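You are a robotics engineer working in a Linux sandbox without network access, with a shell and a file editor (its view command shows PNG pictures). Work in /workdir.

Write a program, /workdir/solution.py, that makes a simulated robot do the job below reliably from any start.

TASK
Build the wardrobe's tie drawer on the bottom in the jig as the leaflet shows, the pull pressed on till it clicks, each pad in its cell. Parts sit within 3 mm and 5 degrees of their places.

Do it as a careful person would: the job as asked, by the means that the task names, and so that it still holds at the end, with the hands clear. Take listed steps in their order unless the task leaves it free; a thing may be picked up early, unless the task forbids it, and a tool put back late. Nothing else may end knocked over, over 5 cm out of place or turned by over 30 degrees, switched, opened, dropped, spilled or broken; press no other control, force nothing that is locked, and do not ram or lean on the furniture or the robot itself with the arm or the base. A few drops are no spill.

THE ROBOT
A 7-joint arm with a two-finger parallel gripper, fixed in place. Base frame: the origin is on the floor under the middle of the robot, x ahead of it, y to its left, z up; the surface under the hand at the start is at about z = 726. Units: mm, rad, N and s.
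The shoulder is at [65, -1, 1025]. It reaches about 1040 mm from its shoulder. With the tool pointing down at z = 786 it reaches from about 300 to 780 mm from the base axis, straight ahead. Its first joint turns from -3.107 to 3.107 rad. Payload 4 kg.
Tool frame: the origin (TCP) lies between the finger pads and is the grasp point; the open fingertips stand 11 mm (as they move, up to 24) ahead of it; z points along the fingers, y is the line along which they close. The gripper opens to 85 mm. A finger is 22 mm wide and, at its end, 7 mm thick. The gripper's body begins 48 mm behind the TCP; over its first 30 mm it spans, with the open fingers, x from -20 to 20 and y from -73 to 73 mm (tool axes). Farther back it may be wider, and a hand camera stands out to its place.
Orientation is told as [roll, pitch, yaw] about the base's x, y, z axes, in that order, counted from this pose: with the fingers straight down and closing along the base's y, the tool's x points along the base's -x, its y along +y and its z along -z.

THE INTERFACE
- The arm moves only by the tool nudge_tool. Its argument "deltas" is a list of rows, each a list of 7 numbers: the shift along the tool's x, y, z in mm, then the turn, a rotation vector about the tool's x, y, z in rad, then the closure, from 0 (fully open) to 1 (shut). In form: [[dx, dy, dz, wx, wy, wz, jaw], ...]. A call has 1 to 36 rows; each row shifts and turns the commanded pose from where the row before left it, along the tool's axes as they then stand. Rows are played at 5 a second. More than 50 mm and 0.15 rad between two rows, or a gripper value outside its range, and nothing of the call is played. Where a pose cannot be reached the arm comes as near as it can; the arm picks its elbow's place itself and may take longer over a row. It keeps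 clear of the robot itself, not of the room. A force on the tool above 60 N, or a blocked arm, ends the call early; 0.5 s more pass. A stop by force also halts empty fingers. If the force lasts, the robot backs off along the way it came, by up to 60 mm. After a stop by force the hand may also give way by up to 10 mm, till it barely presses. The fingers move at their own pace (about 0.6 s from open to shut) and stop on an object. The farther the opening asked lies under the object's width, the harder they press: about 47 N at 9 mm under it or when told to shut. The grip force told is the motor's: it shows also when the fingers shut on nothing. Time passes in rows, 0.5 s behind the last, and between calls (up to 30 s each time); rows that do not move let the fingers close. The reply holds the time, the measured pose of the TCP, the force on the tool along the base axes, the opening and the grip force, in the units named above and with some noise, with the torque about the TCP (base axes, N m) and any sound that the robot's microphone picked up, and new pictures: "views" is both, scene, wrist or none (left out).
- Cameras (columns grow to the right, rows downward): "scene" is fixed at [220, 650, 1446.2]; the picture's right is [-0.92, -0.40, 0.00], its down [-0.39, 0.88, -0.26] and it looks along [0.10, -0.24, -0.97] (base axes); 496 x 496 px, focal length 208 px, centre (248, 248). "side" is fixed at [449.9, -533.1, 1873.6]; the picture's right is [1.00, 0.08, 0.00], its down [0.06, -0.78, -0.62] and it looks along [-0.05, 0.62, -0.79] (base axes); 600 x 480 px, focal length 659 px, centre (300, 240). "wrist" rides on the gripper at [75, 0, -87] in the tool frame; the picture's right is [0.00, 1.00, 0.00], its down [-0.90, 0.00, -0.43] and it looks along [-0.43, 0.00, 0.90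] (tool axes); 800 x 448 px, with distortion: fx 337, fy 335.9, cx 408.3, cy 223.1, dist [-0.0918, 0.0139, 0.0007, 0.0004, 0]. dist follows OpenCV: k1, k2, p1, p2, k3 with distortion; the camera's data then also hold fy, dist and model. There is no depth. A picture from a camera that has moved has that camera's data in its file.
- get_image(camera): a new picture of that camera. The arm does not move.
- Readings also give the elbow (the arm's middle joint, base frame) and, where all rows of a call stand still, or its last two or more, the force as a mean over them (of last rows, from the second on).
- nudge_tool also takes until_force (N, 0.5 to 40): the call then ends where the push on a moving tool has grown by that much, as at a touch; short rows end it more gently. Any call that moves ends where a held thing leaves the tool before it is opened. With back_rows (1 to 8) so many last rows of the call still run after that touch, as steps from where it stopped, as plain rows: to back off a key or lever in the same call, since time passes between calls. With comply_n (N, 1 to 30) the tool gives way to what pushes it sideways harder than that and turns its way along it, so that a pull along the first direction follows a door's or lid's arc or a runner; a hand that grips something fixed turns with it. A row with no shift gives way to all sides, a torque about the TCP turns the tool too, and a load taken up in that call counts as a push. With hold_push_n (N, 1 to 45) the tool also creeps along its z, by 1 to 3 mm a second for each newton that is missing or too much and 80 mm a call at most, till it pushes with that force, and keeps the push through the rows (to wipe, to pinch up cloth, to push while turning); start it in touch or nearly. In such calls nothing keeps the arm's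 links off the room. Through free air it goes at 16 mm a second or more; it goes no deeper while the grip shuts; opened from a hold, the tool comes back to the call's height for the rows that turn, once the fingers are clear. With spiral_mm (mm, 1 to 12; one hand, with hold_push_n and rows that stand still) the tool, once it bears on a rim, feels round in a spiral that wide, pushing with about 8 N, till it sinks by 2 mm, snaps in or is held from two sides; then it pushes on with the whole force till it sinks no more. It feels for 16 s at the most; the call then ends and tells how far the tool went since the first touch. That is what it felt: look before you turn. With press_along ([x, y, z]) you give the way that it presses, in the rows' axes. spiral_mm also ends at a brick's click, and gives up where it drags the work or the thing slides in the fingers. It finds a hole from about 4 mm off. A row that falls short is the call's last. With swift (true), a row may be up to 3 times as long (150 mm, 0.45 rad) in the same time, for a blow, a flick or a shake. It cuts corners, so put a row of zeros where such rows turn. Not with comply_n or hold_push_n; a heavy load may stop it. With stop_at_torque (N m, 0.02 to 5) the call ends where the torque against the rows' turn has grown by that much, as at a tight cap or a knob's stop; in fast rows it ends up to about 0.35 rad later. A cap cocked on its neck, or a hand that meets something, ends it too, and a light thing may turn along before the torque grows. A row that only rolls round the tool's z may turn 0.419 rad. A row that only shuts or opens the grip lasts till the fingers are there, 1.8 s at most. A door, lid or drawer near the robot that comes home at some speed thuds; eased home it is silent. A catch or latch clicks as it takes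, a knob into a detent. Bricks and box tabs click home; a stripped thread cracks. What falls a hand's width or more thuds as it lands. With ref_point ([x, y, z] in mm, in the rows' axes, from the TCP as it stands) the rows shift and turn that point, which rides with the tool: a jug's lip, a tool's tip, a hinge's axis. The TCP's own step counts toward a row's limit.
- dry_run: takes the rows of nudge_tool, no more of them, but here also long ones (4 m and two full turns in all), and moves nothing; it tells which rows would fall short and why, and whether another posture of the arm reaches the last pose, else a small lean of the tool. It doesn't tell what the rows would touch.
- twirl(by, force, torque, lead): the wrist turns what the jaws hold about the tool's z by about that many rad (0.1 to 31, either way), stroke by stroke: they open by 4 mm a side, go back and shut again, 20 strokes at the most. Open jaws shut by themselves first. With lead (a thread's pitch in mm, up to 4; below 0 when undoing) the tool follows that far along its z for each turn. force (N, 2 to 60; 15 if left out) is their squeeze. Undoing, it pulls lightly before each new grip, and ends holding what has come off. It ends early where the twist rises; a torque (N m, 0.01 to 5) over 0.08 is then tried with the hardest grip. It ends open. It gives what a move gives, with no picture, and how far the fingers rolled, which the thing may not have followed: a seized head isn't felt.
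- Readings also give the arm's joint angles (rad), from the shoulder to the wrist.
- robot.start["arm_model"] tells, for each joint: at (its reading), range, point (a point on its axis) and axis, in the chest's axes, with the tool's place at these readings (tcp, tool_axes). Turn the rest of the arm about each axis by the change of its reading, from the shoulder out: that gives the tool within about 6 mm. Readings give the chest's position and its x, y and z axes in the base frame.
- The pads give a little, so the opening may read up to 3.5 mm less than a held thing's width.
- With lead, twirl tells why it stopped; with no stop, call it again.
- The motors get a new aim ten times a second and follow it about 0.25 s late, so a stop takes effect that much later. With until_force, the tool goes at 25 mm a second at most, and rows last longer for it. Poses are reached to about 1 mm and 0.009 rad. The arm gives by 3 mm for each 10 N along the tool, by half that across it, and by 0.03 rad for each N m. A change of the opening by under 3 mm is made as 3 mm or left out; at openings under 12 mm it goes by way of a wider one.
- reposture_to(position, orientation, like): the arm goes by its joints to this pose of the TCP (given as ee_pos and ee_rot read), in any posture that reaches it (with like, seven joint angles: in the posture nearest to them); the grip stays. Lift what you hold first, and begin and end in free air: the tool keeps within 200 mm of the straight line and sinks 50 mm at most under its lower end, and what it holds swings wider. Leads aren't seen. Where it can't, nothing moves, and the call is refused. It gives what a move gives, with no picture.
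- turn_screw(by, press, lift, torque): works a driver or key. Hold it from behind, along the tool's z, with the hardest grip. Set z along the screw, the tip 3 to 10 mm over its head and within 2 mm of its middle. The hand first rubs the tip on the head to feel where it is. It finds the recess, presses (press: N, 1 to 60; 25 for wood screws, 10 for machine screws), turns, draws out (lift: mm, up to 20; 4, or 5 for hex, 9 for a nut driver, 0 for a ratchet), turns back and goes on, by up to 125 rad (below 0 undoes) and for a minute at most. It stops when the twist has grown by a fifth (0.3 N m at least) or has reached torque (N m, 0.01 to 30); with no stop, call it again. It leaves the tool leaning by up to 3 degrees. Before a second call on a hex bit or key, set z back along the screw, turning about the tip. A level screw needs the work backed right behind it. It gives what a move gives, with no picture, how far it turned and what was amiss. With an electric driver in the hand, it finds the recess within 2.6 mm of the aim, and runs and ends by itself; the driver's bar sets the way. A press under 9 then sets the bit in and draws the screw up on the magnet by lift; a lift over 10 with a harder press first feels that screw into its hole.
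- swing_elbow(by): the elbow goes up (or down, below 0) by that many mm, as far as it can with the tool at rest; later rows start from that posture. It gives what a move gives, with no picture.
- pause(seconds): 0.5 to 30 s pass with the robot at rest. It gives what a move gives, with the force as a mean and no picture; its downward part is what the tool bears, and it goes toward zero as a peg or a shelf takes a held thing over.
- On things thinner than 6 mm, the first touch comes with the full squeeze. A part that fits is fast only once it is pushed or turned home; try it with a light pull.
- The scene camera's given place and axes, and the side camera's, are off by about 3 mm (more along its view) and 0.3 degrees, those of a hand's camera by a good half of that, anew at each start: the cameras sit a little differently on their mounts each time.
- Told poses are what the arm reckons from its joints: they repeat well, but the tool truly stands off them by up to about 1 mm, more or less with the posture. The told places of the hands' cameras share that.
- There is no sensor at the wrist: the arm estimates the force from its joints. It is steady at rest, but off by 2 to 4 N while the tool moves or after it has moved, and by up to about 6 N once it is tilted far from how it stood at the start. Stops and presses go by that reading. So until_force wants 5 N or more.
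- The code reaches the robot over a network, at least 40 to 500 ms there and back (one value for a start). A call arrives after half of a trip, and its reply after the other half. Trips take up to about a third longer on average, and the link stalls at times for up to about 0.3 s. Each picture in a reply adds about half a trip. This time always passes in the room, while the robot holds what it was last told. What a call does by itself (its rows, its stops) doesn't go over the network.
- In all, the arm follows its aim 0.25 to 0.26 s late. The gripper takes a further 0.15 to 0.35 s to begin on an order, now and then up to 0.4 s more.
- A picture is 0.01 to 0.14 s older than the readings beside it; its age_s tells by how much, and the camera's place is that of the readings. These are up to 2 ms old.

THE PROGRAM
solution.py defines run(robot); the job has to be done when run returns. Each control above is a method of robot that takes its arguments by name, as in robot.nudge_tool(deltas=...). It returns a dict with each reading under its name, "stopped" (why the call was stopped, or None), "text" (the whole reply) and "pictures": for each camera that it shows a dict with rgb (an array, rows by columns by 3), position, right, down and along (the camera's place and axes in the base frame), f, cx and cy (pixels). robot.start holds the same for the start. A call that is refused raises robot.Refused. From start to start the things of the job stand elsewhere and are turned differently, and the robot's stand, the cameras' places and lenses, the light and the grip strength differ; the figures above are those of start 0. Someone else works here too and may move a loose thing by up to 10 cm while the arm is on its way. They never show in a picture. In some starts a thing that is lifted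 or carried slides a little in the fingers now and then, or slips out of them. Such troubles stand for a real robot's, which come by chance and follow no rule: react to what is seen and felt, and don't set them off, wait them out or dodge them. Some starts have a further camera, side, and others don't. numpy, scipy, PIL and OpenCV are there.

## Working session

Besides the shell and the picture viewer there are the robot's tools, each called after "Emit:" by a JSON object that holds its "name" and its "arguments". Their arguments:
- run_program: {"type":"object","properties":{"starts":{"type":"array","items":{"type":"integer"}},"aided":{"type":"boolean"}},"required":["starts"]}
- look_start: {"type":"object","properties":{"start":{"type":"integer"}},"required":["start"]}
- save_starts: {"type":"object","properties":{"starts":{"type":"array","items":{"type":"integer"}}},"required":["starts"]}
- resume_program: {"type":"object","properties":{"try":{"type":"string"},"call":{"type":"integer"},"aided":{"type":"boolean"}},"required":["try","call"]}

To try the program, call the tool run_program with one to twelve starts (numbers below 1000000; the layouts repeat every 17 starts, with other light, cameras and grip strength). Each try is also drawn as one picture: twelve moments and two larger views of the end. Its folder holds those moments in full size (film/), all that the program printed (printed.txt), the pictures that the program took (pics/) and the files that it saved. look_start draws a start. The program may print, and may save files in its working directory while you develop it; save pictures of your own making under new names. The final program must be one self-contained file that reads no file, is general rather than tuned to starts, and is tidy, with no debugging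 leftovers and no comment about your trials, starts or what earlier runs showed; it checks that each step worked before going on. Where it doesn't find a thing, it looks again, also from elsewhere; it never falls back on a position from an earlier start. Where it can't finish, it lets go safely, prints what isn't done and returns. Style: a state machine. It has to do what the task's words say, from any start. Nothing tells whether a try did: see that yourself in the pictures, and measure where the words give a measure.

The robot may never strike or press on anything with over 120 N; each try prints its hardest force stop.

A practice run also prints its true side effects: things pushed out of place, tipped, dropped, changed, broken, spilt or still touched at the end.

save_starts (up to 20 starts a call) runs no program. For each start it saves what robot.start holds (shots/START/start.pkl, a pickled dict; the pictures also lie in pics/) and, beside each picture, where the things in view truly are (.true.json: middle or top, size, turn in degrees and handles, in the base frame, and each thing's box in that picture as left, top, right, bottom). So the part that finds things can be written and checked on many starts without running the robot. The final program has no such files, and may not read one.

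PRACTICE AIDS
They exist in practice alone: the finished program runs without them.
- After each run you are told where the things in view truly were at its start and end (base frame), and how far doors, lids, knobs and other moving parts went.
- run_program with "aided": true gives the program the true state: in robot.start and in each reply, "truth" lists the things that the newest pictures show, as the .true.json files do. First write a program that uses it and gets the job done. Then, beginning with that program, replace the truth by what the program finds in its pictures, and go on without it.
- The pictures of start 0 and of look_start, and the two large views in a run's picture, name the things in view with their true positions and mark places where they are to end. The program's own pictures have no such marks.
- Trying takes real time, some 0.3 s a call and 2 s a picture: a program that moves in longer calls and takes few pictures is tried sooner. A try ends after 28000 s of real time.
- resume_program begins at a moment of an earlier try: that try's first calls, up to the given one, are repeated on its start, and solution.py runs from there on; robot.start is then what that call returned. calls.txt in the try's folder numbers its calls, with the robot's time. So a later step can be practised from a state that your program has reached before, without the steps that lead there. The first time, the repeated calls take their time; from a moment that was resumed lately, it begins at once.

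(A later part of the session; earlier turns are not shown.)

```bash
cd /workdir; cat src/d_arm.py; cat src/z_dev.py
```

```text
# ---------------------------------------------------------------- the arm

STIFFNESS = 2.5     # N for each mm that the tool is held back along its z
EASY_RADIUS = 510.0


class Trouble(Exception):
    """A step did not work out; the message says how."""


class Linkage:
    """The arm's kinematics, to tell what it reaches and to choose a plain elbow-up posture."""

    def __init__(self, start):
        model = start["arm_model"]
        self.chest = Frame(start["chest position"], np.array(start["chest axes"]).T)
        self.rest, self.limits = np.array(model["at"]), np.array(model["range"])
        self.points, self.axes = np.array(model["point"]), np.array(model["axis"], float)
        self.axes /= np.linalg.norm(self.axes, axis=1, keepdims=True)
        self.tool = Frame(model["tcp"], np.array(model["tool_axes"]).T)

    def forward(self, joints):
        link, points, axes = self.chest, [], []
        for point, axis, R in zip(self.points, self.axes,
                                  rotation(self.axes * (joints - self.rest)[:, None])):
            points.append(link(point))
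            axes.append(link.R @ axis)
            link = link @ Frame(point - R @ point, R)
        tool = link @ self.tool
        return tool, np.hstack([np.cross(axes, tool.p - points) / 300, axes]).T

    def posture(self, goal):
        """Joint angles that put the tool at goal (base frame) with some margin, or None."""
        bearing = np.arctan2(goal.p[1], goal.p[0] - self.points[0, 0])
        joints = np.array([bearing, 0.6, 0, 1.5, 0, 1.0, wrap(yaw_and_lean(goal.R)[0] - bearing - np.pi)])
        free = [0, 1, 3, 4, 5, 6]
        for _ in range(25):
            tool, slope = self.forward(joints)
            miss = np.r_[(goal.p - tool.p) / 300, Rotation.from_matrix(goal.R @ tool.R.T).as_rotvec()]
            if np.abs(miss).max() < 1e-3:
                clear = np.all(np.abs(joints - self.limits.mean(1)) < np.ptp(self.limits, axis=1) / 2 - 0.08)
                return joints if clear and joints[3] > 0.33 and joints[5] > 0.2 else None
            slope = slope[:, free]
            joints[free] += np.clip(np.linalg.solve(slope.T @ slope + 1e-4 * np.eye(6), slope.T @ miss), -0.4, 0.4)
        return None


class Arm:
    """Moves the hand to poses in the work frame, and takes pictures."""

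    def __init__(self, robot):
        self.robot, self.reply = robot, robot.start
        self.linkage = Linkage(robot.start)
        self.work = Frame()
        self.aim, self.gap = self.tool, self.opening
        self.clicked = False
        picture = robot.start["pictures"]["wrist"]
        u, _, vt = np.linalg.svd(np.array([picture[axis] for axis in ("right", "down", "along")]).T)
        self.eye = Frame(CAMERA_IN_TOOL, self.tool.R.T @ u @ vt)

    @property
    def tool(self):
        R = Rotation.from_euler("xyz", self.reply["ee_rot"]).as_matrix() @ FINGERS_DOWN
        return self.work.inverse @ Frame(self.reply["ee_pos"], R)

    @property
    def opening(self):
        return self.reply["opening"]

    @property
    def give(self):
        """How far the tool is held up from its aim (mm), and tipped about its closing line (degrees)."""
        return np.array([self.tool.p[2] - self.aim.p[2], (self.aim.inverse @ self.tool).R[2, 0] / DEG])

    @property
    def wound(self):
        """Whether the upper arm has twisted so far that the first joint may run into its end."""
        return abs(self.reply["joint angles"][2]) > 1.3

    def caught(self, free):
        """Whether the arm gives more than it did in free air; this tells of a touch finer than its force."""
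        NOTE('GIVE', (self.give - free).round(2))
        return bool(np.any(np.abs(self.give - free) > (1.5, 0.28)))

    def work_in(self, frame):
        """From now on poses are told in frame."""
        self.aim = frame.inverse @ self.aim
        self.work = self.work @ frame

    def reaches(self, *goals):
        return all(self.linkage.posture(self.work @ goal) is not None for goal in goals)

    def easy_yaw(self, p):
        """The yaw that leaves the last joint in the middle of its range at p."""
        towards = self.work.inverse(self.linkage.points[0]) - p
        return np.arctan2(towards[1], towards[0])

    def strain(self, tool):
        """How awkward a pose is for the wrist."""
        yaw, lean = yaw_and_lean(tool.R)
        return wrap(yaw - self.easy_yaw(tool.p)) ** 2 + 20 * np.linalg.norm(lean) + 100 * abs(tool.R[2, 1])

    def path(self, start, goal, stride):
        """Poses from start to goal that turn the way round that the last joint allows."""
        (yaw0, lean0), (yaw1, lean1) = yaw_and_lean(start.R), yaw_and_lean(goal.R)
        easy0, easy1 = self.easy_yaw(start.p), self.easy_yaw(goal.p)
        turn = wrap(yaw1 - easy1) + wrap(easy1 - easy0) - wrap(yaw0 - easy0)
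        if abs(wrap(turn)) < 0.3:
            turn = wrap(turn)
        count = int(0.999 + max(np.linalg.norm(goal.p - start.p) / stride,
                                (abs(turn) + np.linalg.norm(lean1 - lean0)) / 0.14))
        return [tool_frame(start.p + t * (goal.p - start.p), yaw0 + t * turn, lean0 + t * (lean1 - lean0))
                for t in np.linspace(0, 1, count + 1)]

    def detour(self, start, goal):
        """A waypoint amid the arm's range, if the straight way leads out of that range."""
        poses = self.path(start, goal, 45)
        if self.reaches(*poses[1:-1]):
            return []
        middle = poses[len(poses) // 2]
        radius = np.linalg.norm((self.work(middle.p) - self.linkage.points[0])[:2])
        return [Frame(middle.p + heading(self.easy_yaw(middle.p)) * (radius - EASY_RADIUS), middle.R)]

    def move(self, *goals, gap=None, stride=45, halt=2, rest=0, picture=False, **options):
        """Goes through the goals, halting briefly at each; tells whether nothing stopped it."""
        self.gap = self.gap if gap is None else gap
        still, rows = [[0] * 6], []
        for goal in goals:
            poses = self.path(self.aim, goal, stride)
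            steps = [before.inverse @ after for before, after in zip(poses, poses[1:])]
            leg = [[*step.p, *Rotation.from_matrix(step.R).as_rotvec()] for step in steps]
            rows += (still * halt if rows and leg else []) + leg
            self.aim = goal
        jaw = float(np.clip(1 - self.gap / 85, 0, 1))
        rows = [[*map(float, row), jaw] for row in rows + still * rest or still]
        while rows:
            call, rows = rows[:36], rows[36:]
            views = "wrist" if picture and not rows else "none"
            self.reply = self.robot.nudge_tool(deltas=call, views=views, **options)
            LOG('move', self, options)
            self.clicked |= any(sound in str(self.reply.get("heard")) for sound in ("snap", "click"))
            if self.reply["stopped"]:
                self.aim = self.tool
                return False
        return True

    def go(self, *goals, **options):
        """A move through free air, which has to arrive."""
        for _ in range(3):
            if not self.move(*goals, **options):
                raise Trouble(f"the hand was stopped on its way ({self.reply['stopped']})")
            off = self.aim.inverse @ self.tool
            if np.linalg.norm(off.p) < 3 and Rotation.from_matrix(off.R).magnitude() < DEG:
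                return
            goals, self.aim = [self.aim], self.tool
            if np.linalg.norm(self.reply["wrist_force"]) > 12:
                raise Trouble("the hand met something on its way")
        raise Trouble("the hand did not reach its place")

    def look(self, *goals, **options):
        self.go(*goals, rest=1, picture=True, **options)
        return self.view()

    def view(self):
        """The picture that came with the last move."""
        LOG('view', self, None)
        return View(self.reply["pictures"]["wrist"], self.tool, self.eye, self.opening)

    def settle(self, goal, point):
        """Brings a point that rides with the tool over its place at goal. The arm passes over
        very small steps, so it backs off and comes in again until its readings are close."""
        for attempt in range(2, 12):
            miss = (self.tool(point) - goal(point)) * [1, 1, 0]
            turn = wrap(self.tool.yaw - goal.yaw)
            shifts, turns = np.linalg.norm(miss) > 0.25 + attempt / 50, abs(turn) > (0.07 + attempt / 150) * DEG
            if not (shifts or turns):
                return
            aim = Frame(self.aim.p - shifts * miss / attempt, spin(-turn * turns / attempt) @ self.aim.R)
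            self.move(Frame(aim.p + shifts * np.array([2.5, 2.5, 0]), spin(turns * 1.6 * DEG) @ aim.R), aim)

    def wiggle(self, radius, sink):
        """Goes once round a small level circle and back to its middle, that much lower."""
        middle = raised(self.aim, -sink)
        circle = [Frame(middle.p + radius * heading(middle.yaw + angle), middle.R) for angle in np.arange(10) * np.pi / 4]
        self.move(*circle, middle, halt=0, rest=1)

    def lower(self, z, force, stride=8):
        """Goes straight down to z or to a touch; tells whether it got there."""
        goal = at_height(self.aim, z)
        if self.move(goal, stride=stride, until_force=force):
            return True
        self.aim = at_height(goal, self.tool.p[2])
        return False

    def press(self, force):
        """Pushes straight down with about that force and eases off; returns how far the tool sank."""
        start = self.tool.p[2]
        self.move(at_height(self.aim, start - force / STIFFNESS), stride=4, rest=2)
        sunk = start - self.tool.p[2]
        self.move(at_height(self.aim, start - sunk), stride=8)
        return sunk

    def grip(self, gap):
        self.move(gap=gap, rest=1)

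    def reposture(self, goal):
        target = self.work @ goal
        turn = Rotation.from_matrix(target.R @ FINGERS_DOWN).as_euler("xyz")
        self.reply = self.robot.reposture_to(position=target.p.tolist(), orientation=turn.tolist(),
                                             like=self.linkage.posture(target).tolist())
        self.aim = goal


def viewpoint(eye, yaw, tilt=0.0):
    """The tool pose with the camera at eye; at a tilt of 25 degrees it looks straight down."""
    R = tool_frame(eye, yaw, heading(yaw + np.pi / 2) * tilt).R
    return Frame(np.array(eye, float) - R @ CAMERA_IN_TOOL, R)




import pickle, os, traceback
VIEWS, NOTES = [], []
RNG = np.random.default_rng(int.from_bytes(os.urandom(4), 'little'))
DEV = dict(dict(rough=0, drop={}, stop=(), resume=None, padoff=0, until=None, after=False), **DEV)
ROUGH = RNG.random() < DEV['rough']
FIRST = {}
def PECK(job):
    p = np.array(PECKS[job.pecks % len(PECKS)], float)
    if ROUGH and job.part.name not in FIRST:
        FIRST[job.part.name] = 1
        k = RNG.integers(3); a = RNG.uniform(.7, 2.0) * RNG.choice([-1, 1])
        p = np.array([[a, 0, 0], [0, a, a], [0, a, 0] if RNG.random() < .5 else [0, 0, a]][k])
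    NOTE('PECK', job.pecks, p.round(2))
    return p
def fmt(f):
    return '(%.2f %.2f %.2f | %.2f %.2f %.2f)' % (*f.p, *(Rotation.from_matrix(f.R).as_rotvec() / DEG))
def LOG(what, arm, extra):
    r = arm.reply
    if what == 'view':
        VIEWS.append(dict(pic={k: v for k, v in r['pictures']['wrist'].items() if k != 'rgb'}, opening=r['opening'], work=(arm.work.p, arm.work.R), eye=(arm.eye.p, arm.eye.R), tool=(arm.tool.p, arm.tool.R), clock=r['clock'], truth=r.get('truth'),
                          others=JOB[0].todo and [(p.name, p.pose.p, p.pose.R) for p in JOB[0].others()], start=START))
        NOTE('  view', len(VIEWS) - 1)
    else:
        t = arm.tool; y, l = yaw_and_lean(t.R)
        NOTE('  t=%.1f' % r['clock'], t.p.round(1), 'yaw %.1f' % (y / DEG), (l / DEG).round(1), 'off', (t.p - arm.aim.p).round(1), 'F', (arm.work.R.T @ r['wrist_force']).round(0), 'M', (arm.work.R.T @ r['torque']).round(2), 'op', r['opening'], r['grasp_force'], 'J', np.round(r['joint angles'][:3], 1), extra or '', (r['stopped'] or '')[:60],
             *[k + ':' + str(r[k]) for k in r if k not in ('clock', 'ee_pos', 'ee_rot', 'wrist_force', 'torque', 'opening', 'grasp_force', 'joint angles', 'elbow', 'chest position', 'chest axes', 'stopped', 'text', 'pictures', 'truth', 'mean force', "joints allow a turn about the tool's z of")])
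def NOTE(*a):
    NOTES.append(' '.join(map(str, a)))
class Stop(Exception): pass
class Proxy:
    """Practice only: lets go of the part in mid-carry, to see what the recovery makes of it."""
    def __init__(s, robot):
        s.robot, s.start, s.Refused, s.reposture_to, s.done, s.calls = robot, robot.start, robot.Refused, robot.reposture_to, set(), 0
        s.one = RNG.choice(DEV['drop']['one']) if 'one' in DEV['drop'] else None
    def nudge_tool(s, deltas, **k):
        job = JOB[0]; state = [n for n in NOTES[-40:] if n.startswith('##')][-1:] 
        s.calls += 1
        if s.calls > 4000: raise Stop('calls')
        if job.todo and job.held is not None and state and state[0].split()[1] in ('check_grip', 'lay_pad') and job.part.name not in s.done:
            s.done.add(job.part.name)
            if s.one == len(job.built) or RNG.random() < DEV['drop'].get(type(job.part).__name__, 0):
                n = int(RNG.integers(1, max(2, len(deltas) - 2))); jaw = 1 - (job.width + 8) / 85
                NOTE('FORCED', job.part.name, n, len(deltas))
                deltas = [d if i < n else [*d[:6], jaw] for i, d in enumerate(deltas)][:n + 3]
                s.robot.nudge_tool(deltas=deltas, views='none')
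                r = dict(s.robot.nudge_tool(deltas=[[0] * 6 + [1.0]] * 2, views='none')); r['stopped'] = 'forced: the held thing left the tool'
                return r
        return s.robot.nudge_tool(deltas=deltas, **k)
JOB, START = [], {}
_find_fallen, _landing, _next_part = Job.find_fallen, Job.landing, Job.next_part
def find_fallen(self):
    nxt = _find_fallen(self)
    if type(self.part).__name__ in DEV['stop'] and nxt != self.approach: raise Stop('fallen')
    return nxt
def landing(self, held):
    c, home, fall = _landing(self, held)
    if home and DEV['padoff'] and isinstance(self.part, Pad):
        home = Frame(home.p + [0, FIRST.setdefault('off' + self.part.name, RNG.choice([-1, 1]) * DEV['padoff']), 0], home.R)
    return c, home, fall
def next_part(self):
    if DEV['until'] and len(self.built) >= DEV['until']: raise Stop('until')
    if DEV['after'] and any(n.startswith('FORCED') for n in NOTES): raise Stop('after')
    return _next_part(self)
Job.find_fallen, Job.landing, Job.next_part = find_fallen, landing, next_part
def run(robot):
    np.set_printoptions(suppress=True, linewidth=200)
    NOTE('ROUGH', ROUGH)
    try:
        proxy = Proxy(robot); R = DEV['resume']
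        if R:
            NOTE(list(robot.start))
            proxy.start = {**R['start'], **robot.start, 'pictures': {'wrist': dict(right=[1, 0, 0], down=[0, 1, 0], along=[0, 0, 1])}}
        START.update({k: proxy.start[k] for k in ('arm_model', 'chest position', 'chest axes')})
        job = Job(proxy); JOB.append(job)
        if R:
            job.arm.work_in(Frame(*R['work'])); job.arm.eye = Frame(*R['eye'])
            job.built, job.todo = job.todo[:R['n']], job.todo[R['n']:]
            for p in job.built: p.pose = p.home
            job.find_jig = job.next_part
        job.run()
    except Stop as e:
        NOTE('STOP', e); print('stop', e)
    except Exception:
        NOTE(traceback.format_exc()); print(traceback.format_exc()[-600:])
    finally:
        pickle.dump(VIEWS, open('views.pkl', 'wb'))
        open('notes.txt', 'w').write('\n'.join(NOTES) + '\n')
```

```bash
cd /workdir; sed -n 1,300p src/e_job.py
```

```text
# ---------------------------------------------------------------- the job

CLEARANCE = 84.0    # things are carried this high, over the drawer and the racks
AISLE = 130.0       # up to this y the hand is clear of the leaflets however it is turned
PATIENCE = 10       # so many troubles with one part end the job
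TIME_LIMIT = 2400.0
NUDGE = 1.8         # a pad that lies farther than this from the middle of its cell is drawn there
LOOKOUTS = [(480, 200), (480, -150), (250, 450), (200, -450)]       # base frame
SURVEY = [(-200, 150), (120, 190), (380, 220), (430, -30), (200, -120), (-250, -100), (-450, 60)]
CALIBRATION = [((-140, 30, 190), 0), ((-160, -30, 240), 0), ((-40, 110, 170), -90), ((40, 130, 230), -90),
               ((140, 30, 190), 180), ((160, -30, 240), 180)]
PECKS = [(0, 0, 0), (0, 0.8, -0.8), (0, -0.8, 0.8), (1.5, 0, 0), (-1.5, 0, 0), (0, 1.5, 1.5), (0, -1.5, -1.5)]


class Job:
    """The state machine: each state is a method that returns the next one."""

    def __init__(self, robot):
        self.arm = Arm(robot)
        self.todo, self.built = kit(), []
        self.grip = None        # the tool in the axes of the part, as chosen
        self.held = None        # the part in the tool's axes, while it is held
        self.seen = None        # the same, as the last picture in the fingers had it
        self.width = 0.0        # how wide it is where it is held
        self.target = None      # where the held part is to go
        self.room = None        # what stands around the part that is to be picked
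        self.suspects = []      # places where the part may lie fallen
        self.misses = []        # tool poses in which the fallen part was not got
        self.felt = False       # whether the fingertips have felt the part at home
        self.survey = SURVEY
        self.troubles = self.pecks = self.nudges = 0

    def run(self):
        state = self.find_jig
        while state:
            exhausted = self.troubles >= PATIENCE or self.arm.reply["clock"] > TIME_LIMIT
            if exhausted and state in (self.approach, self.search, self.find_fallen, self.salvage):
                state = self.finish
            NOTE('##', state.__name__, self.todo and self.part.name)
            try:
                if self.arm.wound and state in (self.approach, self.salvage, self.put_back, self.set_down):
                    self.unwind()
                state = state()
            except (Trouble, self.arm.robot.Refused) as trouble:
                print(f"{self.part.name if self.todo else 'drawer'}: {trouble}")
                NOTE('TROUBLE', trouble)
                self.troubles += 1
                state = self.recover if self.todo and self.troubles < PATIENCE + 3 else None
        print("Not done: " + ", ".join(part.name for part in self.todo) if self.todo else "The drawer is built.")

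    # ------------------------------------------------------------ helpers

    @property
    def part(self):
        return self.todo[0]

    def others(self):
        """The other parts whose places are known."""
        own = self.part.pose.p if self.part.pose else np.inf
        return self.built + [part for part in self.todo[1:] if part.pose and np.linalg.norm(part.pose.p - own) > 8]

    def blocks(self):
        return [part.block for part in self.others()]

    def passing(self, tool, held):
        """The tool raised, if need be, so that it and what it holds pass over the work."""
        points = np.vstack([hand_points(self.arm.gap)] + ([held(self.part.corners)] if held else []))
        return raised(tool, max(0, CLEARANCE - tool(points)[:, 2].min()))

    def route(self, goal):
        """Waypoints to goal that lead over the work and keep out of the leaflets."""
        start, end = (self.passing(pose, self.held) for pose in (self.arm.aim, goal))
        off = start.inverse @ end
        if np.linalg.norm((goal.p - start.p)[:2]) < 15 and Rotation.from_matrix(off.R).magnitude() < 0.2:
            return [goal]
        aisle = [Frame((pose.p[0], min(pose.p[1], AISLE), pose.p[2]), pose.R) for pose in (start, end)]
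        return [start, aisle[0], *self.arm.detour(*aisle), aisle[1], end, goal]

    def look_at(self, point, distance, aside=(0, 0)):
        """A picture from as nearly above the point as the arm and the leaflets allow, or None."""
        yaw = self.arm.easy_yaw(point)
        point = point + spin(yaw) @ [*aside, 0]
        for tilt in np.array([25, 15, 35, 5, 45, -5, 55]) * DEG:
            slant = tilt - 25 * DEG
            tool = viewpoint(point + distance * (UP * np.cos(slant) + heading(yaw) * np.sin(slant)), yaw, tilt)
            if self.arm.reaches(tool) and Room([]).overlap(tool, 85, 0).max() < -20:
                return self.arm.look(*self.route(tool), gap=85)
        return None

    def unwind(self):
        """Brings the arm back to its plain posture, high over the drawer."""
        arm, point = self.arm, np.array([0, -20, 330])
        arm.move(self.passing(arm.aim, self.held), stride=6)
        arm.move(at_height(arm.aim, point[2]))
        NOTE('UNWIND', arm.reply['joint angles'])
        arm.reposture(tool_frame(point, arm.easy_yaw(point)))

    def overview(self):
        return self.look_at(np.array([0, -30, 0]), 280)

    def landing(self, held):
        """The handiest way to put the part home as it is held: its cost, placement and fall."""
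        part, room, ways = self.part, Room([part.block for part in self.built]), [(np.inf, None, 0)]
        for home in part.alike(part.home):
            tool = home @ held.inverse
            fall = max(0, room.overlap(tool, part.size[1] + 6, 1).max() + 2) if isinstance(part, Pad) else 0
            if self.arm.reaches(tool, self.passing(tool, held)):
                ways.append((fall / 4 + self.arm.strain(tool), home, fall))
        return min(ways, key=lambda way: way[0])

    def taking(self):
        """The best way to take the fallen part, with its cost."""
        arm, ways = self.arm, []
        for take in self.part.takes():
            way_in = [take.tool.moved([0, 0, -back, 0, 0, 0]) for back in (0, 8, 25, 60)]
            crowding = max(self.room.overlap(tool, take.gap, 1).max() for tool in way_in)
            missed = sum(np.linalg.norm(take.tool((0, 0, -40)) - tool((0, 0, -40))) < 14 for tool in self.misses)
            ways.append((3 * max(0, crowding) + arm.strain(take.tool) / 12 + 8 * missed - take.merit, take, way_in[-1]))
        for cost, take, above in sorted(ways, key=lambda way: way[0]):
            if arm.reaches(take.tool, above, raised(take.tool, 90)) and (take.upright or self.laying(take.held)[1]):
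                return cost, take
        return np.inf, None

    def laying(self, held):
        """The handiest way to lay down a part that is held as it fell: its cost and the tool's pose."""
        ways = [(cost + self.arm.strain(tool) / 10, tool) for tool, cost in self.part.layings(held)
                if self.arm.reaches(tool, raised(tool, 90))]
        return min(ways, key=lambda way: way[0], default=(np.inf, None))

    def fitted(self, home):
        """Home, shifted as the parts that it joins are shifted from theirs."""
        shifts = np.zeros((2, 3))
        for shift, point in zip(shifts, home([(-self.part.joint, 0, 0), (self.part.joint, 0, 0)])):
            for mate in self.built:
                if mate.block.covers(point, 3):
                    shift += home.R.T @ (mate.pose(mate.home.inverse(point)) - point)
        NOTE('mates', shifts.round(2).tolist())
        return self.offset(home, shifts[:, 0].mean(), *(shifts[:, 1] - self.part.outward))

    def offset(self, pose, along, first, second):
        """Pose shifted lengthwise, and sideways at the part's first and second joint."""
        return pose @ Frame.level(along, (first + second) / 2, 0, (second - first) / (2 * self.part.joint))

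    def holding(self):
        return self.arm.reply["grasp_force"] > 2 and -4 < self.arm.opening - self.width < 2.5

    def let_go(self, gap):
        if self.held is not None:
            self.part.bearing, self.held = (self.arm.tool @ self.held).R[:, 0], None
        self.arm.grip(gap)
        self.arm.go(self.arm.aim.moved([0, 0, -30, 0, 0, 0]), stride=15)

    def study_grip(self, view, rest):
        """Measures how the part sits in the fingers while it still rests on the ground."""
        part = self.part
        fit, shares = part.fit(view, rest, (1, 0.5, 0.1, 0, 0, 0.3), (5, 3, 2))
        NOTE('gripped', fmt(rest.inverse @ fit), shares.round(2))
        rest = fit if shares.min() > 0.5 else rest
        if isinstance(part, Pull) and part.channel_side(view, rest) < 0:
            about = Frame(R=spin(np.pi))
            rest, part.pose, self.grip = rest @ about, part.pose @ about, about @ self.grip
        unroll = [0, 0, 0, -(self.grip @ view.tool.inverse @ rest).R[2, 1], 0, 0]
        self.held, self.seen = (view.tool.inverse @ pose.moved(unroll) for pose in (rest, part.follow(view, rest) or rest))

    def watch(self, view):
        """Follows the part if it has slid in the fingers; gripped in its middle, it slides straight down."""
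        part, before = self.part, view.tool @ self.seen
        now = part.follow(view, before)
        change = before.inverse @ (now or before)
        if abs(change.p[2]) > 1.8 or abs(change.R[2, 0]) > 1.3 * DEG:
            if not part.grip_at and abs(change.R[2, 0]) < 1.3 * DEG:
                change = Frame(change.p * UP)
            NOTE('SLID', fmt(change))
            self.held, self.seen = self.held @ change, self.seen @ change
        off = self.grip @ self.held
        if now is None or abs(off.R[2, 0]) > 8 * DEG or off.p[2] < min(-6, 8 - part.depth):
            raise Trouble("it has slid too far in the fingers")

    def carry(self, tool, **options):
        self.arm.go(*self.route(tool), rest=1, **options)
        if not self.holding():
            raise Trouble("it slipped out of the fingers")

    def touch_top(self, point, yaw):
        """Sets the shut fingertips on a point, with the hand leaning if it has to."""
        for lean in np.radians((0, 15, 30)):
            R = tool_frame(point, yaw, heading(self.arm.easy_yaw(point) + np.pi / 2) * lean).R
            tool = Frame(point - R[:, 2] * fingertip(0) + UP * 11 * np.sin(lean), R)
            if self.arm.reaches(tool, self.passing(tool, None)):
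                self.arm.go(*self.route(raised(tool, 16)), gap=0, rest=2)
                self.arm.lower(tool.p[2] - 5, 6, stride=4)
                return
        raise Trouble("it cannot be reached")

    def drag(self, point, shift, yaw):
        """Draws a thing along by the fingertips on its top."""
        self.touch_top(point, yaw)
        down = raised(self.arm.aim, -3)
        self.arm.move(down, Frame(down.p + shift, down.R), stride=3, rest=1)
        self.arm.go(raised(self.arm.aim, 30), stride=8)

    def try_again(self, why):
        """Lifts the part out of its joints for another go."""
        self.arm.go(self.passing(self.arm.aim, self.held), stride=6)
        self.pecks += 1
        if self.pecks % len(PECKS) == 0:
            self.troubles += 2
            raise Trouble(why)
        return self.check_grip

    # ------------------------------------------------------------ states: finding things

    def find_jig(self):
        arm = self.arm
        arm.go(at_height(arm.aim, max(arm.aim.p[2], 1090)), gap=85)
        for x, y in LOOKOUTS:
            arm.reposture(viewpoint((x, y, 1170), np.arctan2(y, x) + np.pi, 15 * DEG))
            jig = find_jig(arm.look())
            if jig:
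                arm.work_in(jig)
                return self.calibrate
        print("The jig is nowhere to be seen.")
        return None

    def calibrate(self):
        arm = self.arm
        poses = [viewpoint(eye, yaw * DEG) for eye, yaw in CALIBRATION]
        jig, eye, share = calibrate([arm.look(pose) for pose in poses if arm.reaches(pose)] + [self.overview()], arm.eye)
        NOTE('jig', fmt(arm.work @ jig), fmt(arm.eye.inverse @ eye), share)
        if share < 0.6:
            print("The jig cannot be measured.")
            return None
        arm.work_in(jig)
        arm.eye = eye
        return self.next_part

    def next_part(self):
        if not self.todo:
            return self.finish
        self.troubles = self.pecks = self.nudges = 0
        self.room, self.suspects, self.misses, self.felt = Room(self.blocks()), [], [], False
        return self.approach if self.part.pose else self.search

    def search(self):
        """Looks where the part was last seen, then round the bench from where the last search ended."""
        part, suspects = self.part, [self.part.pose.p] if self.part.pose else []
        for spot in [tuple(place[:2]) for place in suspects] + self.survey:
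            if spot in self.survey:
                self.survey = [*self.survey[self.survey.index(spot):], *self.survey[:self.survey.index(spot)]]
            view = self.look_at(np.array([*spot, BENCH]), 290)
            guesses = [guess for guess in part.search(view) if np.isfinite(ground(guess.p))] if view else []
            for guess in sorted(guesses, key=lambda guess: np.linalg.norm(guess.p[:2] - spot)):
                close = self.look_at(guess.p, 240)
                for again in part.search(close) if close else []:
                    if np.linalg.norm(again.p - guess.p) < 60:
                        pose = part.measure(close, part.grounded(close, again))
                        if pose:
                            part.pose, part.store = pose, part.store if isinstance(part, Panel) else pose
                            self.room = Room(self.blocks(), close, part.block)
                            return self.approach
                        if all(np.linalg.norm((again.p - place)[:2]) > 100 for place in suspects):
                            suspects.append(again.p)
        self.suspects = [np.zeros(3), *suspects]
        self.troubles += 2
        raise Trouble("it does not stand anywhere")

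    def find_fallen(self):
        """Looks from several sides at a place where the part may have fallen."""
        part, spot = self.part, np.array([*self.suspects.pop(0)[:2], 0.0])
        views = [self.look_at(spot, 300, aside) for aside in ((20, 0), (75, -100), (75, 100), (-50, 0))]
        views = [view for view in views if view]
        NOTE('FALLEN', spot.round())
        poses = part.locate(views, spot, self.others()) if len(views) > 2 else []
        for twin in self.todo * (isinstance(part, Pad) and len(views) > 0):
            there = any(np.linalg.norm(twin.home.p - pose.p) < 8 and pose.tilt < 10 * DEG for pose in poses)
            if twin.size == part.size and (there or twin.in_place(views[0])):
                self.todo.insert(0, self.todo.pop(self.todo.index(twin)))
                self.target, self.suspects = twin.home, []
                return self.inspect
        if not poses:
            return self.find_fallen if self.suspects else self.search
        pose = min(poses, key=lambda pose: np.linalg.norm((pose.p - spot)[:2]) + 500 * part.stands(pose))
        self.suspects = []
        part.pose = part.grounded(views[0], pose) if part.stands(pose) else pose
        self.room = Room(self.blocks())
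        return self.approach if part.stands(pose) else self.salvage

    # ------------------------------------------------------------ states: picking

    def approach(self):
        """Brings the open hand over the part, for the best grip, and looks whether it is still there."""
        arm, part, ways = self.arm, self.part, []
        for grip in part.grips():
            tool = part.pose @ grip
            if arm.reaches(tool, self.passing(tool, grip.inverse), raised(tool, 60)):
                crowding = max(self.room.overlap(Frame(tool.p + shift, tool.R), part.gap, 1).max()
                               for shift in ((0, 0, 0), (0, 0, 60), (0, -40, 60)))
                ways.append((3 * max(0, crowding) + arm.strain(tool) + self.landing(grip.inverse)[0], grip))
        cost, grip = min(ways, key=lambda way: way[0], default=(np.inf, None))
        NOTE('grips', sorted(round(float(way[0]), 1) for way in ways)[:5], fmt(part.pose))
```

```bash
cd /workdir; sed -n 300,580p src/e_job.py; cat dv.py; cat tmp/ed.py; cat an.py; cat sc.py; cat mkres.py
```

```text
        NOTE('grips', sorted(round(float(way[0]), 1) for way in ways)[:5], fmt(part.pose))
        if np.isinf(cost):
            return self.draw_nearer
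        tool = part.pose @ grip
        pose = part.measure(arm.look(*self.route(raised(tool, 60)), gap=part.gap), part.pose)
        if pose is None:
            self.troubles += 1
            return self.find_fallen if self.suspects else self.search
        self.suspects = []
        turn = round(wrap(part.pose.yaw - pose.yaw) / (np.pi / 2)) * np.pi / 2
        part.pose, self.grip = pose, Frame(R=spin(turn)) @ grip
        return self.grasp

    def draw_nearer(self):
        """Draws a low part that lies too far off for a good grip towards the robot."""
        part, yaw = self.part, self.arm.easy_yaw(self.part.pose.p)
        if isinstance(part, Panel):
            raise Trouble("it cannot be reached")
        self.troubles += 1
        self.drag(part.pose.p, 25 * heading(yaw), yaw)
        return self.search

    def grasp(self):
        arm, part = self.arm, self.part
        tool = part.pose @ self.grip
        arm.go(raised(tool, part.depth + 8), stride=20)
        if not arm.lower(tool.p[2], 10) and arm.tool.p[2] > tool.p[2] + 3:
            raise Trouble("the fingers met something")
        self.width = part.size[1]
        arm.grip(0)
        arm.move(rest=1, picture=not isinstance(part, Pad))
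        if not self.holding():
            raise Trouble("the fingers did not get it")
        rest = arm.tool @ self.grip.inverse
        rest = Frame.level(*rest.p[:2], part.pose.p[2], rest.yaw)
        rest = rest @ Frame(rest.inverse(part.pose.p) * np.abs(rest.R.T @ arm.tool.R[:, 0]).round() * [1, 1, 0])
        self.held = arm.tool.inverse @ rest
        if not isinstance(part, Pad):
            self.study_grip(arm.view(), rest)
        NOTE('held', fmt(self.grip @ self.held))
        arm.go(raised(arm.aim, 24), stride=8)
        return self.lay_pad if isinstance(part, Pad) else self.check_grip

    # ------------------------------------------------------------ states: building

    def check_grip(self):
        """Holds the part over the felt, against which it shows well, and measures how it sits."""
        arm, part = self.arm, self.part
        home = self.landing(self.held)[1]
        if home is None:
            raise Trouble("it cannot be put home from this grip")
        self.target = self.fitted(home)
        tool = self.passing(home @ self.grip, self.held)
        tool.p[:2] += 25 * heading(yaw_and_lean(tool.R)[0])[:2] - home.p[:2] / 4
        self.carry(tool, picture=True)
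        view = arm.view()
        self.watch(view)
        fit, shares = part.fit(view, view.tool @ self.held, (0.1, 0.5, 0, 0, 0, 0.3), (3, 2))
        NOTE('checked', fmt((view.tool @ self.held).inverse @ fit), shares.round(2), fmt(self.grip @ self.held))
        if shares[1] > 0.5:
            self.held = view.tool.inverse @ fit
        arm.go(self.passing(self.target @ self.held.inverse, self.held))
        return self.enter

    def enter(self):
        """Feels the part into its joints. Where it catches it is wiggled, or else lifted for another go."""
        arm, part = self.arm, self.part
        tool = self.offset(self.target, *PECK(self)) @ self.held.inverse
        over = raised(tool, part.entry[0] + 6)
        arm.clicked = False
        arm.go(raised(over, min(18, arm.aim.p[2] - over.p[2])), stride=15)
        if not arm.lower(over.p[2], 9):
            return self.try_again("it meets the work too early")
        arm.settle(over, self.held(part.foot))
        NOTE('lined', fmt(self.target.inverse @ arm.tool @ self.held @ Frame(part.foot)))
        free, wiggles = arm.give, [1.6, 2.4, 2.0]
        for _ in range(20):
            if arm.aim.p[2] < tool.p[2] + part.entry[1] + 1:
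                break
            arm.move(raised(arm.aim, -2))
            while arm.caught(free):
                NOTE('CAUGHT', round(arm.aim.p[2] - tool.p[2], 1), (arm.give - free).round(2))
                if not wiggles:
                    return self.try_again("it does not enter its joints")
                arm.wiggle(wiggles.pop(0), 1.2 if abs(arm.give[0] - free[0]) < 2.5 else 0)
        if not self.holding():
            raise Trouble("it slipped out of the fingers")
        return self.press_pull if isinstance(part, Pull) else self.seat

    def seat(self):
        """Pushes the panel down until a firm push takes it no further."""
        arm, part = self.arm, self.part
        home = (self.target @ self.held.inverse).p[2]
        arm.lower(home, 15, stride=5)
        for _ in range(6):
            if arm.press(28) < 1 or arm.tool.p[2] < home - 2:
                break
        proud = arm.tool.p[2] - home
        NOTE('SEATED', fmt(self.target.inverse @ arm.tool @ self.held))
        if proud > min(part.entry[0] / 2, 10):
            return self.try_again("it does not go home")
        self.let_go(part.gap)
        return self.push_home if abs(proud) > 1.3 else self.inspect

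    def push_home(self):
        """Presses on the panel's top near both ends with the fingertips, and feels how high it stands."""
        arm, part = self.arm, self.part
        for force in (30, 45):
            proud = []
            for point in self.target([(-0.72 * part.joint, 0, 0), (0.72 * part.joint, 0, 0)]):
                easy = arm.easy_yaw(point)
                self.touch_top(point, easy + wrap(self.target.yaw + np.pi / 2 - easy, np.pi))
                arm.press(force)
                proud.append(arm.tool.p[2] - fingertip(0) - point[2])
                arm.go(raised(arm.aim, 20), stride=15)
            NOTE('PROUD', np.round(proud, 2))
            self.felt = np.abs(proud).max() < 1.6
            if self.felt:
                return self.inspect
        part.pose = raised(self.target, np.mean(proud))
        raise Trouble("it does not sit at its height")

    def press_pull(self):
        """Presses the pull till it clicks: in the grip, then harder with the fingertips on its top."""
        arm, part = self.arm, self.part
        arm.lower((self.target @ self.held.inverse).p[2], 8, stride=3)
        arm.press(24)
        NOTE('SEATED', fmt(self.target.inverse @ arm.tool @ self.held), arm.clicked)
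        self.let_go(part.gap)
        if not arm.clicked:
            self.touch_top(self.target((0, part.CHANNEL, 0)), yaw_and_lean(arm.aim.R)[0])
            for force in (30, 42, 52, 58):
                if not arm.clicked:
                    arm.press(force)
            part.pose = at_height(self.target, arm.tool.p[2] - fingertip(0))
            arm.go(raised(arm.aim, 30), stride=15)
        if not arm.clicked:
            raise Trouble("it does not click")
        self.felt = True
        return self.inspect

    def lay_pad(self):
        """Lowers the pad into its cell as far as the fingers clear the walls, and lets it go."""
        arm, part = self.arm, self.part
        _, self.target, fall = self.landing(self.held)
        if self.target is None:
            raise Trouble("it cannot be put home from this grip")
        tool = self.target @ self.held.inverse
        self.carry(raised(tool, 72))
        arm.settle(raised(tool, 72), self.held(part.middle))
        arm.lower(tool.p[2] + fall, 7, stride=5)
        NOTE('fall', round(fall, 1), fmt(self.target.inverse @ arm.tool @ self.held))
        if arm.tool.p[2] > tool.p[2] + fall + 3 or not self.holding():
            self.suspects = [self.target.p]
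            raise Trouble("it does not enter its cell")
        self.let_go(part.size[1] + 5)
        return self.inspect

    def inspect(self):
        """Looks whether the part sits in its place, and notes how."""
        part = self.part
        view = self.look_at(part.home.p, 185) if isinstance(part, Pad) else self.overview()
        part.home = min(part.alike(part.home), key=lambda home: abs(wrap(home.yaw - self.target.yaw)))
        for wall in self.built[:4] * (len(self.built) < 6):
            wall.pose = wall.in_place(view) or wall.home
        part.pose = part.in_place(view) or (part.home if self.felt else None)
        if part.pose is None and isinstance(part, Panel):
            return self.push_home
        if part.pose is None:
            self.suspects = [part.home.p]
            raise Trouble("it is not seen in its place")
        NOTE('SITS', (part.pose.p - part.home.p).round(2), round(wrap(part.pose.yaw - part.home.yaw) / DEG, 1))
        if isinstance(part, Pad) and np.linalg.norm((part.pose.p - part.home.p)[:2]) > NUDGE and self.nudges < 3:
            return self.nudge_pad
        self.built.append(self.todo.pop(0))
        return self.next_part

    def nudge_pad(self):
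        """Draws the pad to the middle of its cell with the fingertips on its top."""
        arm, part = self.arm, self.part
        self.nudges += 1
        shift = (part.home.p - part.pose.p) * [1, 1, 0]
        easy = arm.easy_yaw(part.pose.p)
        self.drag(part.pose.p - 6 * unit(shift), 1.1 * shift, easy + wrap(-easy, np.pi))
        return self.inspect

    # ------------------------------------------------------------ states: setting things right

    def recover(self):
        """Decides how to go on after a trouble."""
        arm, part = self.arm, self.part
        arm.move(rest=1)
        fell_back = False
        if self.held is not None and self.holding():
            if self.troubles < PATIENCE + 2:
                return self.put_back if self.width == part.size[1] or isinstance(part, Pad) else self.set_down
        elif self.held is not None:
            NOTE('DROP', fmt(arm.tool @ self.held))
            place = (arm.tool @ self.held).p
            fell_back = not self.suspects and part.pose.tilt < DEG and np.linalg.norm((part.pose.p - place)[:2]) < 40
            self.suspects = [place]
        self.let_go(max(arm.gap, arm.opening + 6))
        if self.suspects and not fell_back:
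            return self.find_fallen
        return self.approach if part.pose else self.search

    def put_back(self):
        """Stands the held part where it came from, to grip it afresh."""
        arm, part = self.arm, self.part
        arm.go(self.passing(arm.aim, self.held), stride=6)
        stores = [part.store, part.store @ Frame(R=spin(np.pi))]
        part.pose = min(stores, key=lambda store: arm.strain(store @ self.held.inverse))
        tool = part.pose @ self.held.inverse
        arm.go(*self.route(raised(tool, 40)))
        for radius in (2, 3.5, 0):
            arm.lower(tool.p[2] - 8, 8, stride=5)
            arm.press(12)
            if not radius or arm.tool.p[2] < tool.p[2] + 4 or not isinstance(part, Panel):
                break
            arm.wiggle(radius, 2)
        self.let_go(part.gap)
        return self.find_fallen if self.suspects else self.approach

    def salvage(self):
        """Takes a fallen part as it lies."""
        arm, part = self.arm, self.part
        self.suspects = [part.pose.p]
        cost, take = self.taking()
        if cost > 15 + 15 * self.nudges:
            return self.draw_clear
        NOTE('SALVAGE', round(cost, 1), take.width, round(take.gap), fmt(part.pose), fmt(take.tool), take.held.p.round())
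        self.width, self.misses = take.width, [*self.misses, take.tool]
        arm.go(*self.route(take.tool.moved([0, 0, -60, 0, 0, 0])), gap=take.gap)
        if not arm.move(take.tool.moved([0, 0, 7 * (take.depth < 8 and not take.upright), 0, 0, 0]), stride=6, until_force=7):
            advance = fingertip(take.width) - fingertip(take.gap)
            arm.move(*(arm.aim.moved([0, 0, -back, 0, 0, 0]) for back in (advance + 6, advance + 0.3)))
        self.held = Frame(arm.tool.inverse(take.tool.p) * [1, 0, 1]) @ take.held
        arm.grip(0)
        arm.move(raised(arm.aim, 36), stride=4)
        self.carry(self.passing(arm.aim, self.held), stride=12)
        self.suspects, self.misses, self.nudges = [], [], 0
        return self.put_back if take.upright else self.set_down

    def draw_clear(self):
        """Draws a fallen part away from what is in the fingers' way."""
        part, pose, ways = self.part, self.part.pose, []
        body = np.array(list(product(np.linspace(-0.5, 0.5, 41), (-0.5, 0, 0.5), (0, -0.5, -1)))) * part.size
        for shift in (22 * heading(pose.yaw + k * np.pi / 4) for k in range(8)):
            part.pose = Frame(pose.p + shift, pose.R)
            points = np.vstack([pose(body) + share * shift for share in (0.5, 1)])
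            blocked = max(0, (self.room.heights(points, 0) - points[:, 2]).max() - 3)
            ways.append((min(self.taking()[0], 200) + 5 * blocked, shift))
        part.pose, shift = pose, min(ways, key=lambda way: way[0])[1]
        NOTE('CLEAR', [round(float(way[0])) for way in ways], shift.round())
        self.nudges, self.troubles = self.nudges + 1, self.troubles + 1
        easy = self.arm.easy_yaw(pose.p)
        self.drag(pose(part.middle) + UP * part.extent(UP), shift, easy + wrap(pose.yaw + np.pi / 2 - easy, np.pi))
        return self.find_fallen

    def set_down(self):
        """Lays the part down where it can be taken in a better way."""
        arm, part = self.arm, self.part
        tool = self.laying(self.held)[1]
        self.carry(raised(tool, 25))
        arm.lower(tool.p[2] - 8, 7, stride=5)
        self.suspects, part.pose = [(tool @ self.held)(part.middle)], None
        self.let_go(self.width + 16)
        self.troubles += 1
        return self.find_fallen

    def finish(self):
        self.overview()
        return None


def run(robot):
    Job(robot).run()
import pickle,sys,glob
for f in 'a_base b_vision c_jig c_parts d_arm'.split(): exec(open(f'src/{f}.py').read())
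np.set_printoptions(suppress=True,linewidth=170)
def fmt(f): return '(%.2f %.2f %.2f | %.2f %.2f %.2f)' % (*f.p, *(Rotation.from_matrix(f.R).as_rotvec() / DEG))
VERB=[0]
def NOTE(*a):
    if VERB[0]: print('     ',*a)
import json
class Views:
    def __init__(s,run):
        s.dir=glob.glob(f'runs/{run}*' if '_' not in run else f'runs/{run}')[0]; s.meta=pickle.load(open(s.dir+'/views.pkl','rb'))
        s.files={}
        for f in sorted(glob.glob(s.dir+'/pics/*_wrist.json')):
            j=json.load(open(f)); s.files[tuple(j['position']),tuple(j['down']),j.get('age_s')]=f[:-4]+'png'
    def __len__(s): return len(s.meta)
    def __getitem__(s,i):
        d=s.meta[i]; p=dict(d['pic']); p['rgb']=cv2.imread(s.files[tuple(p['position']),tuple(p['down']),p.get('age_s')])[:,:,::-1]
        v=View(p,Frame(*d['tool']),Frame(*d['eye']),d['opening']); v.truth=d['truth']; v.work=Frame(*d['work']); v.clock=d['clock']; return v
views=Views
def old9(s):
    J,c,log=pickle.load(open(f'runs/009_start{s}/log.pkl','rb')); jig=Frame([*c[:2],741],J)
    T={t:Frame(r['ee_pos'],Rotation.from_euler('xyz',r['ee_rot']).as_matrix()@FINGERS_DOWN) for t,r,p in log}
    p=log[0][2]; u,_,vt=np.linalg.svd(np.array([p[k] for k in ('right','down','along')]).T); eye=Frame(CAMERA_IN_TOOL,T[log[0][0]].R.T@u@vt)
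    mk=lambda: {t:View(p,jig.inverse@T[t],eye,r['opening']) for t,r,p in log}
    V=mk(); j,eye,_=calibrate([V[k] for k in ('c0','c1','c2','c3')],eye); jig=jig@j
    truth={(x['name'],tuple(x['centre'])):(x['name'],jig.inverse(x['centre']),x['yaw']-jig.yaw/DEG) for t,r,p in log for x in r['truth']}
    return mk(),jig,eye,list(truth.values())
def draw(v,pts=(),crop=None,sc=1,label=''):
    im=v.rgb[:,:,::-1].astype(np.uint8).copy(); x0,y0,x1,y1=crop or (0,0,800,448)
    im=cv2.resize(im[y0:y1,x0:x1],None,fx=sc,fy=sc,interpolation=cv2.INTER_CUBIC if sc>=1 else cv2.INTER_AREA)
    for P,col in zip(pts,[(0,255,0),(0,0,255),(255,0,0),(255,0,255),(0,255,255),(255,255,0)]*3):
        for u in v.pixels(v.camera.inverse(P)): cv2.circle(im,tuple(int(round(t)) for t in (u-[x0,y0]+.5)*sc-.5),1 if sc>1 else 0,col,-1)
    cv2.putText(im,str(label),(4,14),0,.5,(0,255,255),1)
    return im
def sheet(L,n,out='tmp/m.png'):
    H=max(i.shape[0] for i in L);W=max(i.shape[1] for i in L)
    L=[cv2.copyMakeBorder(i,0,H-i.shape[0],0,W-i.shape[1],0) for i in L]; L+=[np.zeros_like(L[0])]*((-len(L))%n)
    cv2.imwrite(out,np.vstack([np.hstack(L[i:i+n]) for i in range(0,len(L),n)]))
if __name__=='__main__':
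    V=views(sys.argv[1]); sheet([draw(V[int(k)],sc=float(sys.argv[3]),label=k) for k in sys.argv[4:]],int(sys.argv[2]))
def sub(f,a,b,n=1):
    f='/workdir/src/'+f+'.py'; s=open(f).read(); assert s.count(a)>=1,(f,a); assert n!=1 or s.count(a)==1,(f,a,s.count(a)); open(f,'w').write(s.replace(a,b))
def cut(f,a,b,new):
    f='/workdir/src/'+f+'.py'; s=open(f).read(); i=s.index(a); j=s.index(b,i); open(f,'w').write(s[:i]+new+s[j:])
import sys,glob,re
run=sys.argv[1]; only=sys.argv[2:] 
for d in sorted(glob.glob(f'runs/{run}_*'),key=lambda d:int(d.split('start')[1])):
    if only and d.split('start')[1] not in only: continue
    if not glob.glob(d+'/notes.txt'): continue
    L=open(d+'/notes.txt').read().split('\n'); part=None; out='== %s %s '%(d.split('start')[1],'R' if 'True' in L[0] else '')
    for l in L:
        v=[float(x) for x in re.findall(r'-?\d+\.\d*',l)]
        if l.startswith('##'):
            p=' '.join(l.split()[2:])
            if p!=part: part=p; out+=' | '+''.join(w[0] for w in p.split()[:-1])+(p.split()[-1][:2] if p else '')+':'
        elif l.startswith('lined') and (abs(v[0])>.5 or abs(v[1])>.5 or abs(v[5])>.2): out+='[%.1f %.1f %.2f]'%(v[0],v[1],v[5])
        elif l.startswith('CAUGHT'): out+=' c%.0f:%.1f/%.1f'%tuple(v)
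        elif l.startswith('PECK') and l.split()[1]!='0': out+=' P'
        elif l.startswith('SLID'): out+=' S(%.1f,%.1f,%.1f)'%(v[0],v[2],v[4])
        elif l.startswith('SEATED') and (abs(v[2])>1.5 or 'False' in l): out+=' =%.1f'%v[2]+(' noclick' if 'False' in l else '')
        elif l.startswith('TROUBLE'): out+=' !'+('left' if 'left the' in l else l.split()[-1][:7])
        elif l.startswith('DROP') and v: out+='@(%.0f,%.0f,%.0f)'%tuple(v[:3])
        elif l.startswith('Traceback'): out+=' EXC'
    print(out[:900])
# score the last aided view of each try against the places
exec(open('dv.py').read().split("if __name__")[0])
def score(truth,verbose=False):
    b=[t for t in truth if t['name']=='drawer bottom'][0]
    return b
if __name__=='__main__':
  for d in sorted(glob.glob(f'runs/{sys.argv[1]}_*'),key=lambda d:int(d.split('start')[1])):
    if not glob.glob(d+'/views.pkl'): continue
    m=pickle.load(open(d+'/views.pkl','rb'))[-1]; W=Frame(*m['work']); T=m['truth']
    if not T: continue
    b=[t for t in T if t['name']=='drawer bottom'][0]; 
    B=Frame.level(*b['centre'][:2],b['foot_top_z'][1],W.yaw+wrap(b['yaw']*DEG-W.yaw,np.pi/2)); out=d.split('start')[1]+' jig(%.1f %.1f %.1f)'%(*(W.inverse@B).p[:2],(W.inverse@B).yaw/DEG)
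    for p in kit():
        key=p.name.split()[-1]; key={'divider':' '.join(p.name.split()[-2:])}.get(key,key)
        C=[t for t in T if key in t['name']]
        if not C: out+=f' {p.name}:?'; continue
        P=[B.inverse@Frame.level(*t['centre'][:2],t['foot_top_z'][1],t['yaw']*DEG) for t in C]
        q=min(P,key=lambda q:np.linalg.norm(q.p-p.home.p)); e=q.p-p.home.p; a=wrap(q.yaw-p.home.yaw,np.pi/2 if isinstance(p,Pad) or key=='side' else 2*np.pi/p.turns)/DEG
        if np.linalg.norm(e[:2])>1.8 or abs(e[2])>1.2 or abs(a)>2 or (isinstance(p,Pad) and len(sys.argv)>2): out+=' | '+''.join(w[0] for w in p.name.split()[:-1])+p.name.split()[-1][:2]+':%.1f %.1f %.1f %.1f°'%(*e,a)
    print(out)
# usage: mkres.py TRY N "extra dev options" : builds solution.py to resume just before part N; prints the call number
import sys,pickle,re,subprocess,numpy as np
t,n=sys.argv[1],int(sys.argv[2]); M=pickle.load(open(f'runs/{t}/views.pkl','rb'))[-1]
st=M.get('start') or pickle.load(open(f"shots/{t.split('start')[1]}/start.pkl",'rb'))
L=open(f'runs/{t}/notes.txt').read().split('\n'); i=[k for k,l in enumerate(L) if l.startswith('## next_part')][n]
clock=float(re.search(r't=([\d.]+)',[l for l in L[:i] if l.startswith('  t=')][-1]).group(1))
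C=[l.split() for l in open(f'runs/{t}/calls.txt') if l[0].isdigit()]; call=min(C,key=lambda c:abs(float(c[1])-clock))
R=dict(n=n,work=[a.tolist() for a in M['work']],eye=[a.tolist() for a in M['eye']],start={k:st[k] for k in('arm_model','chest position','chest axes')})
subprocess.run(['./mk.sh',f'resume={R!r}, {sys.argv[3]}']); print(t,clock,call)
```

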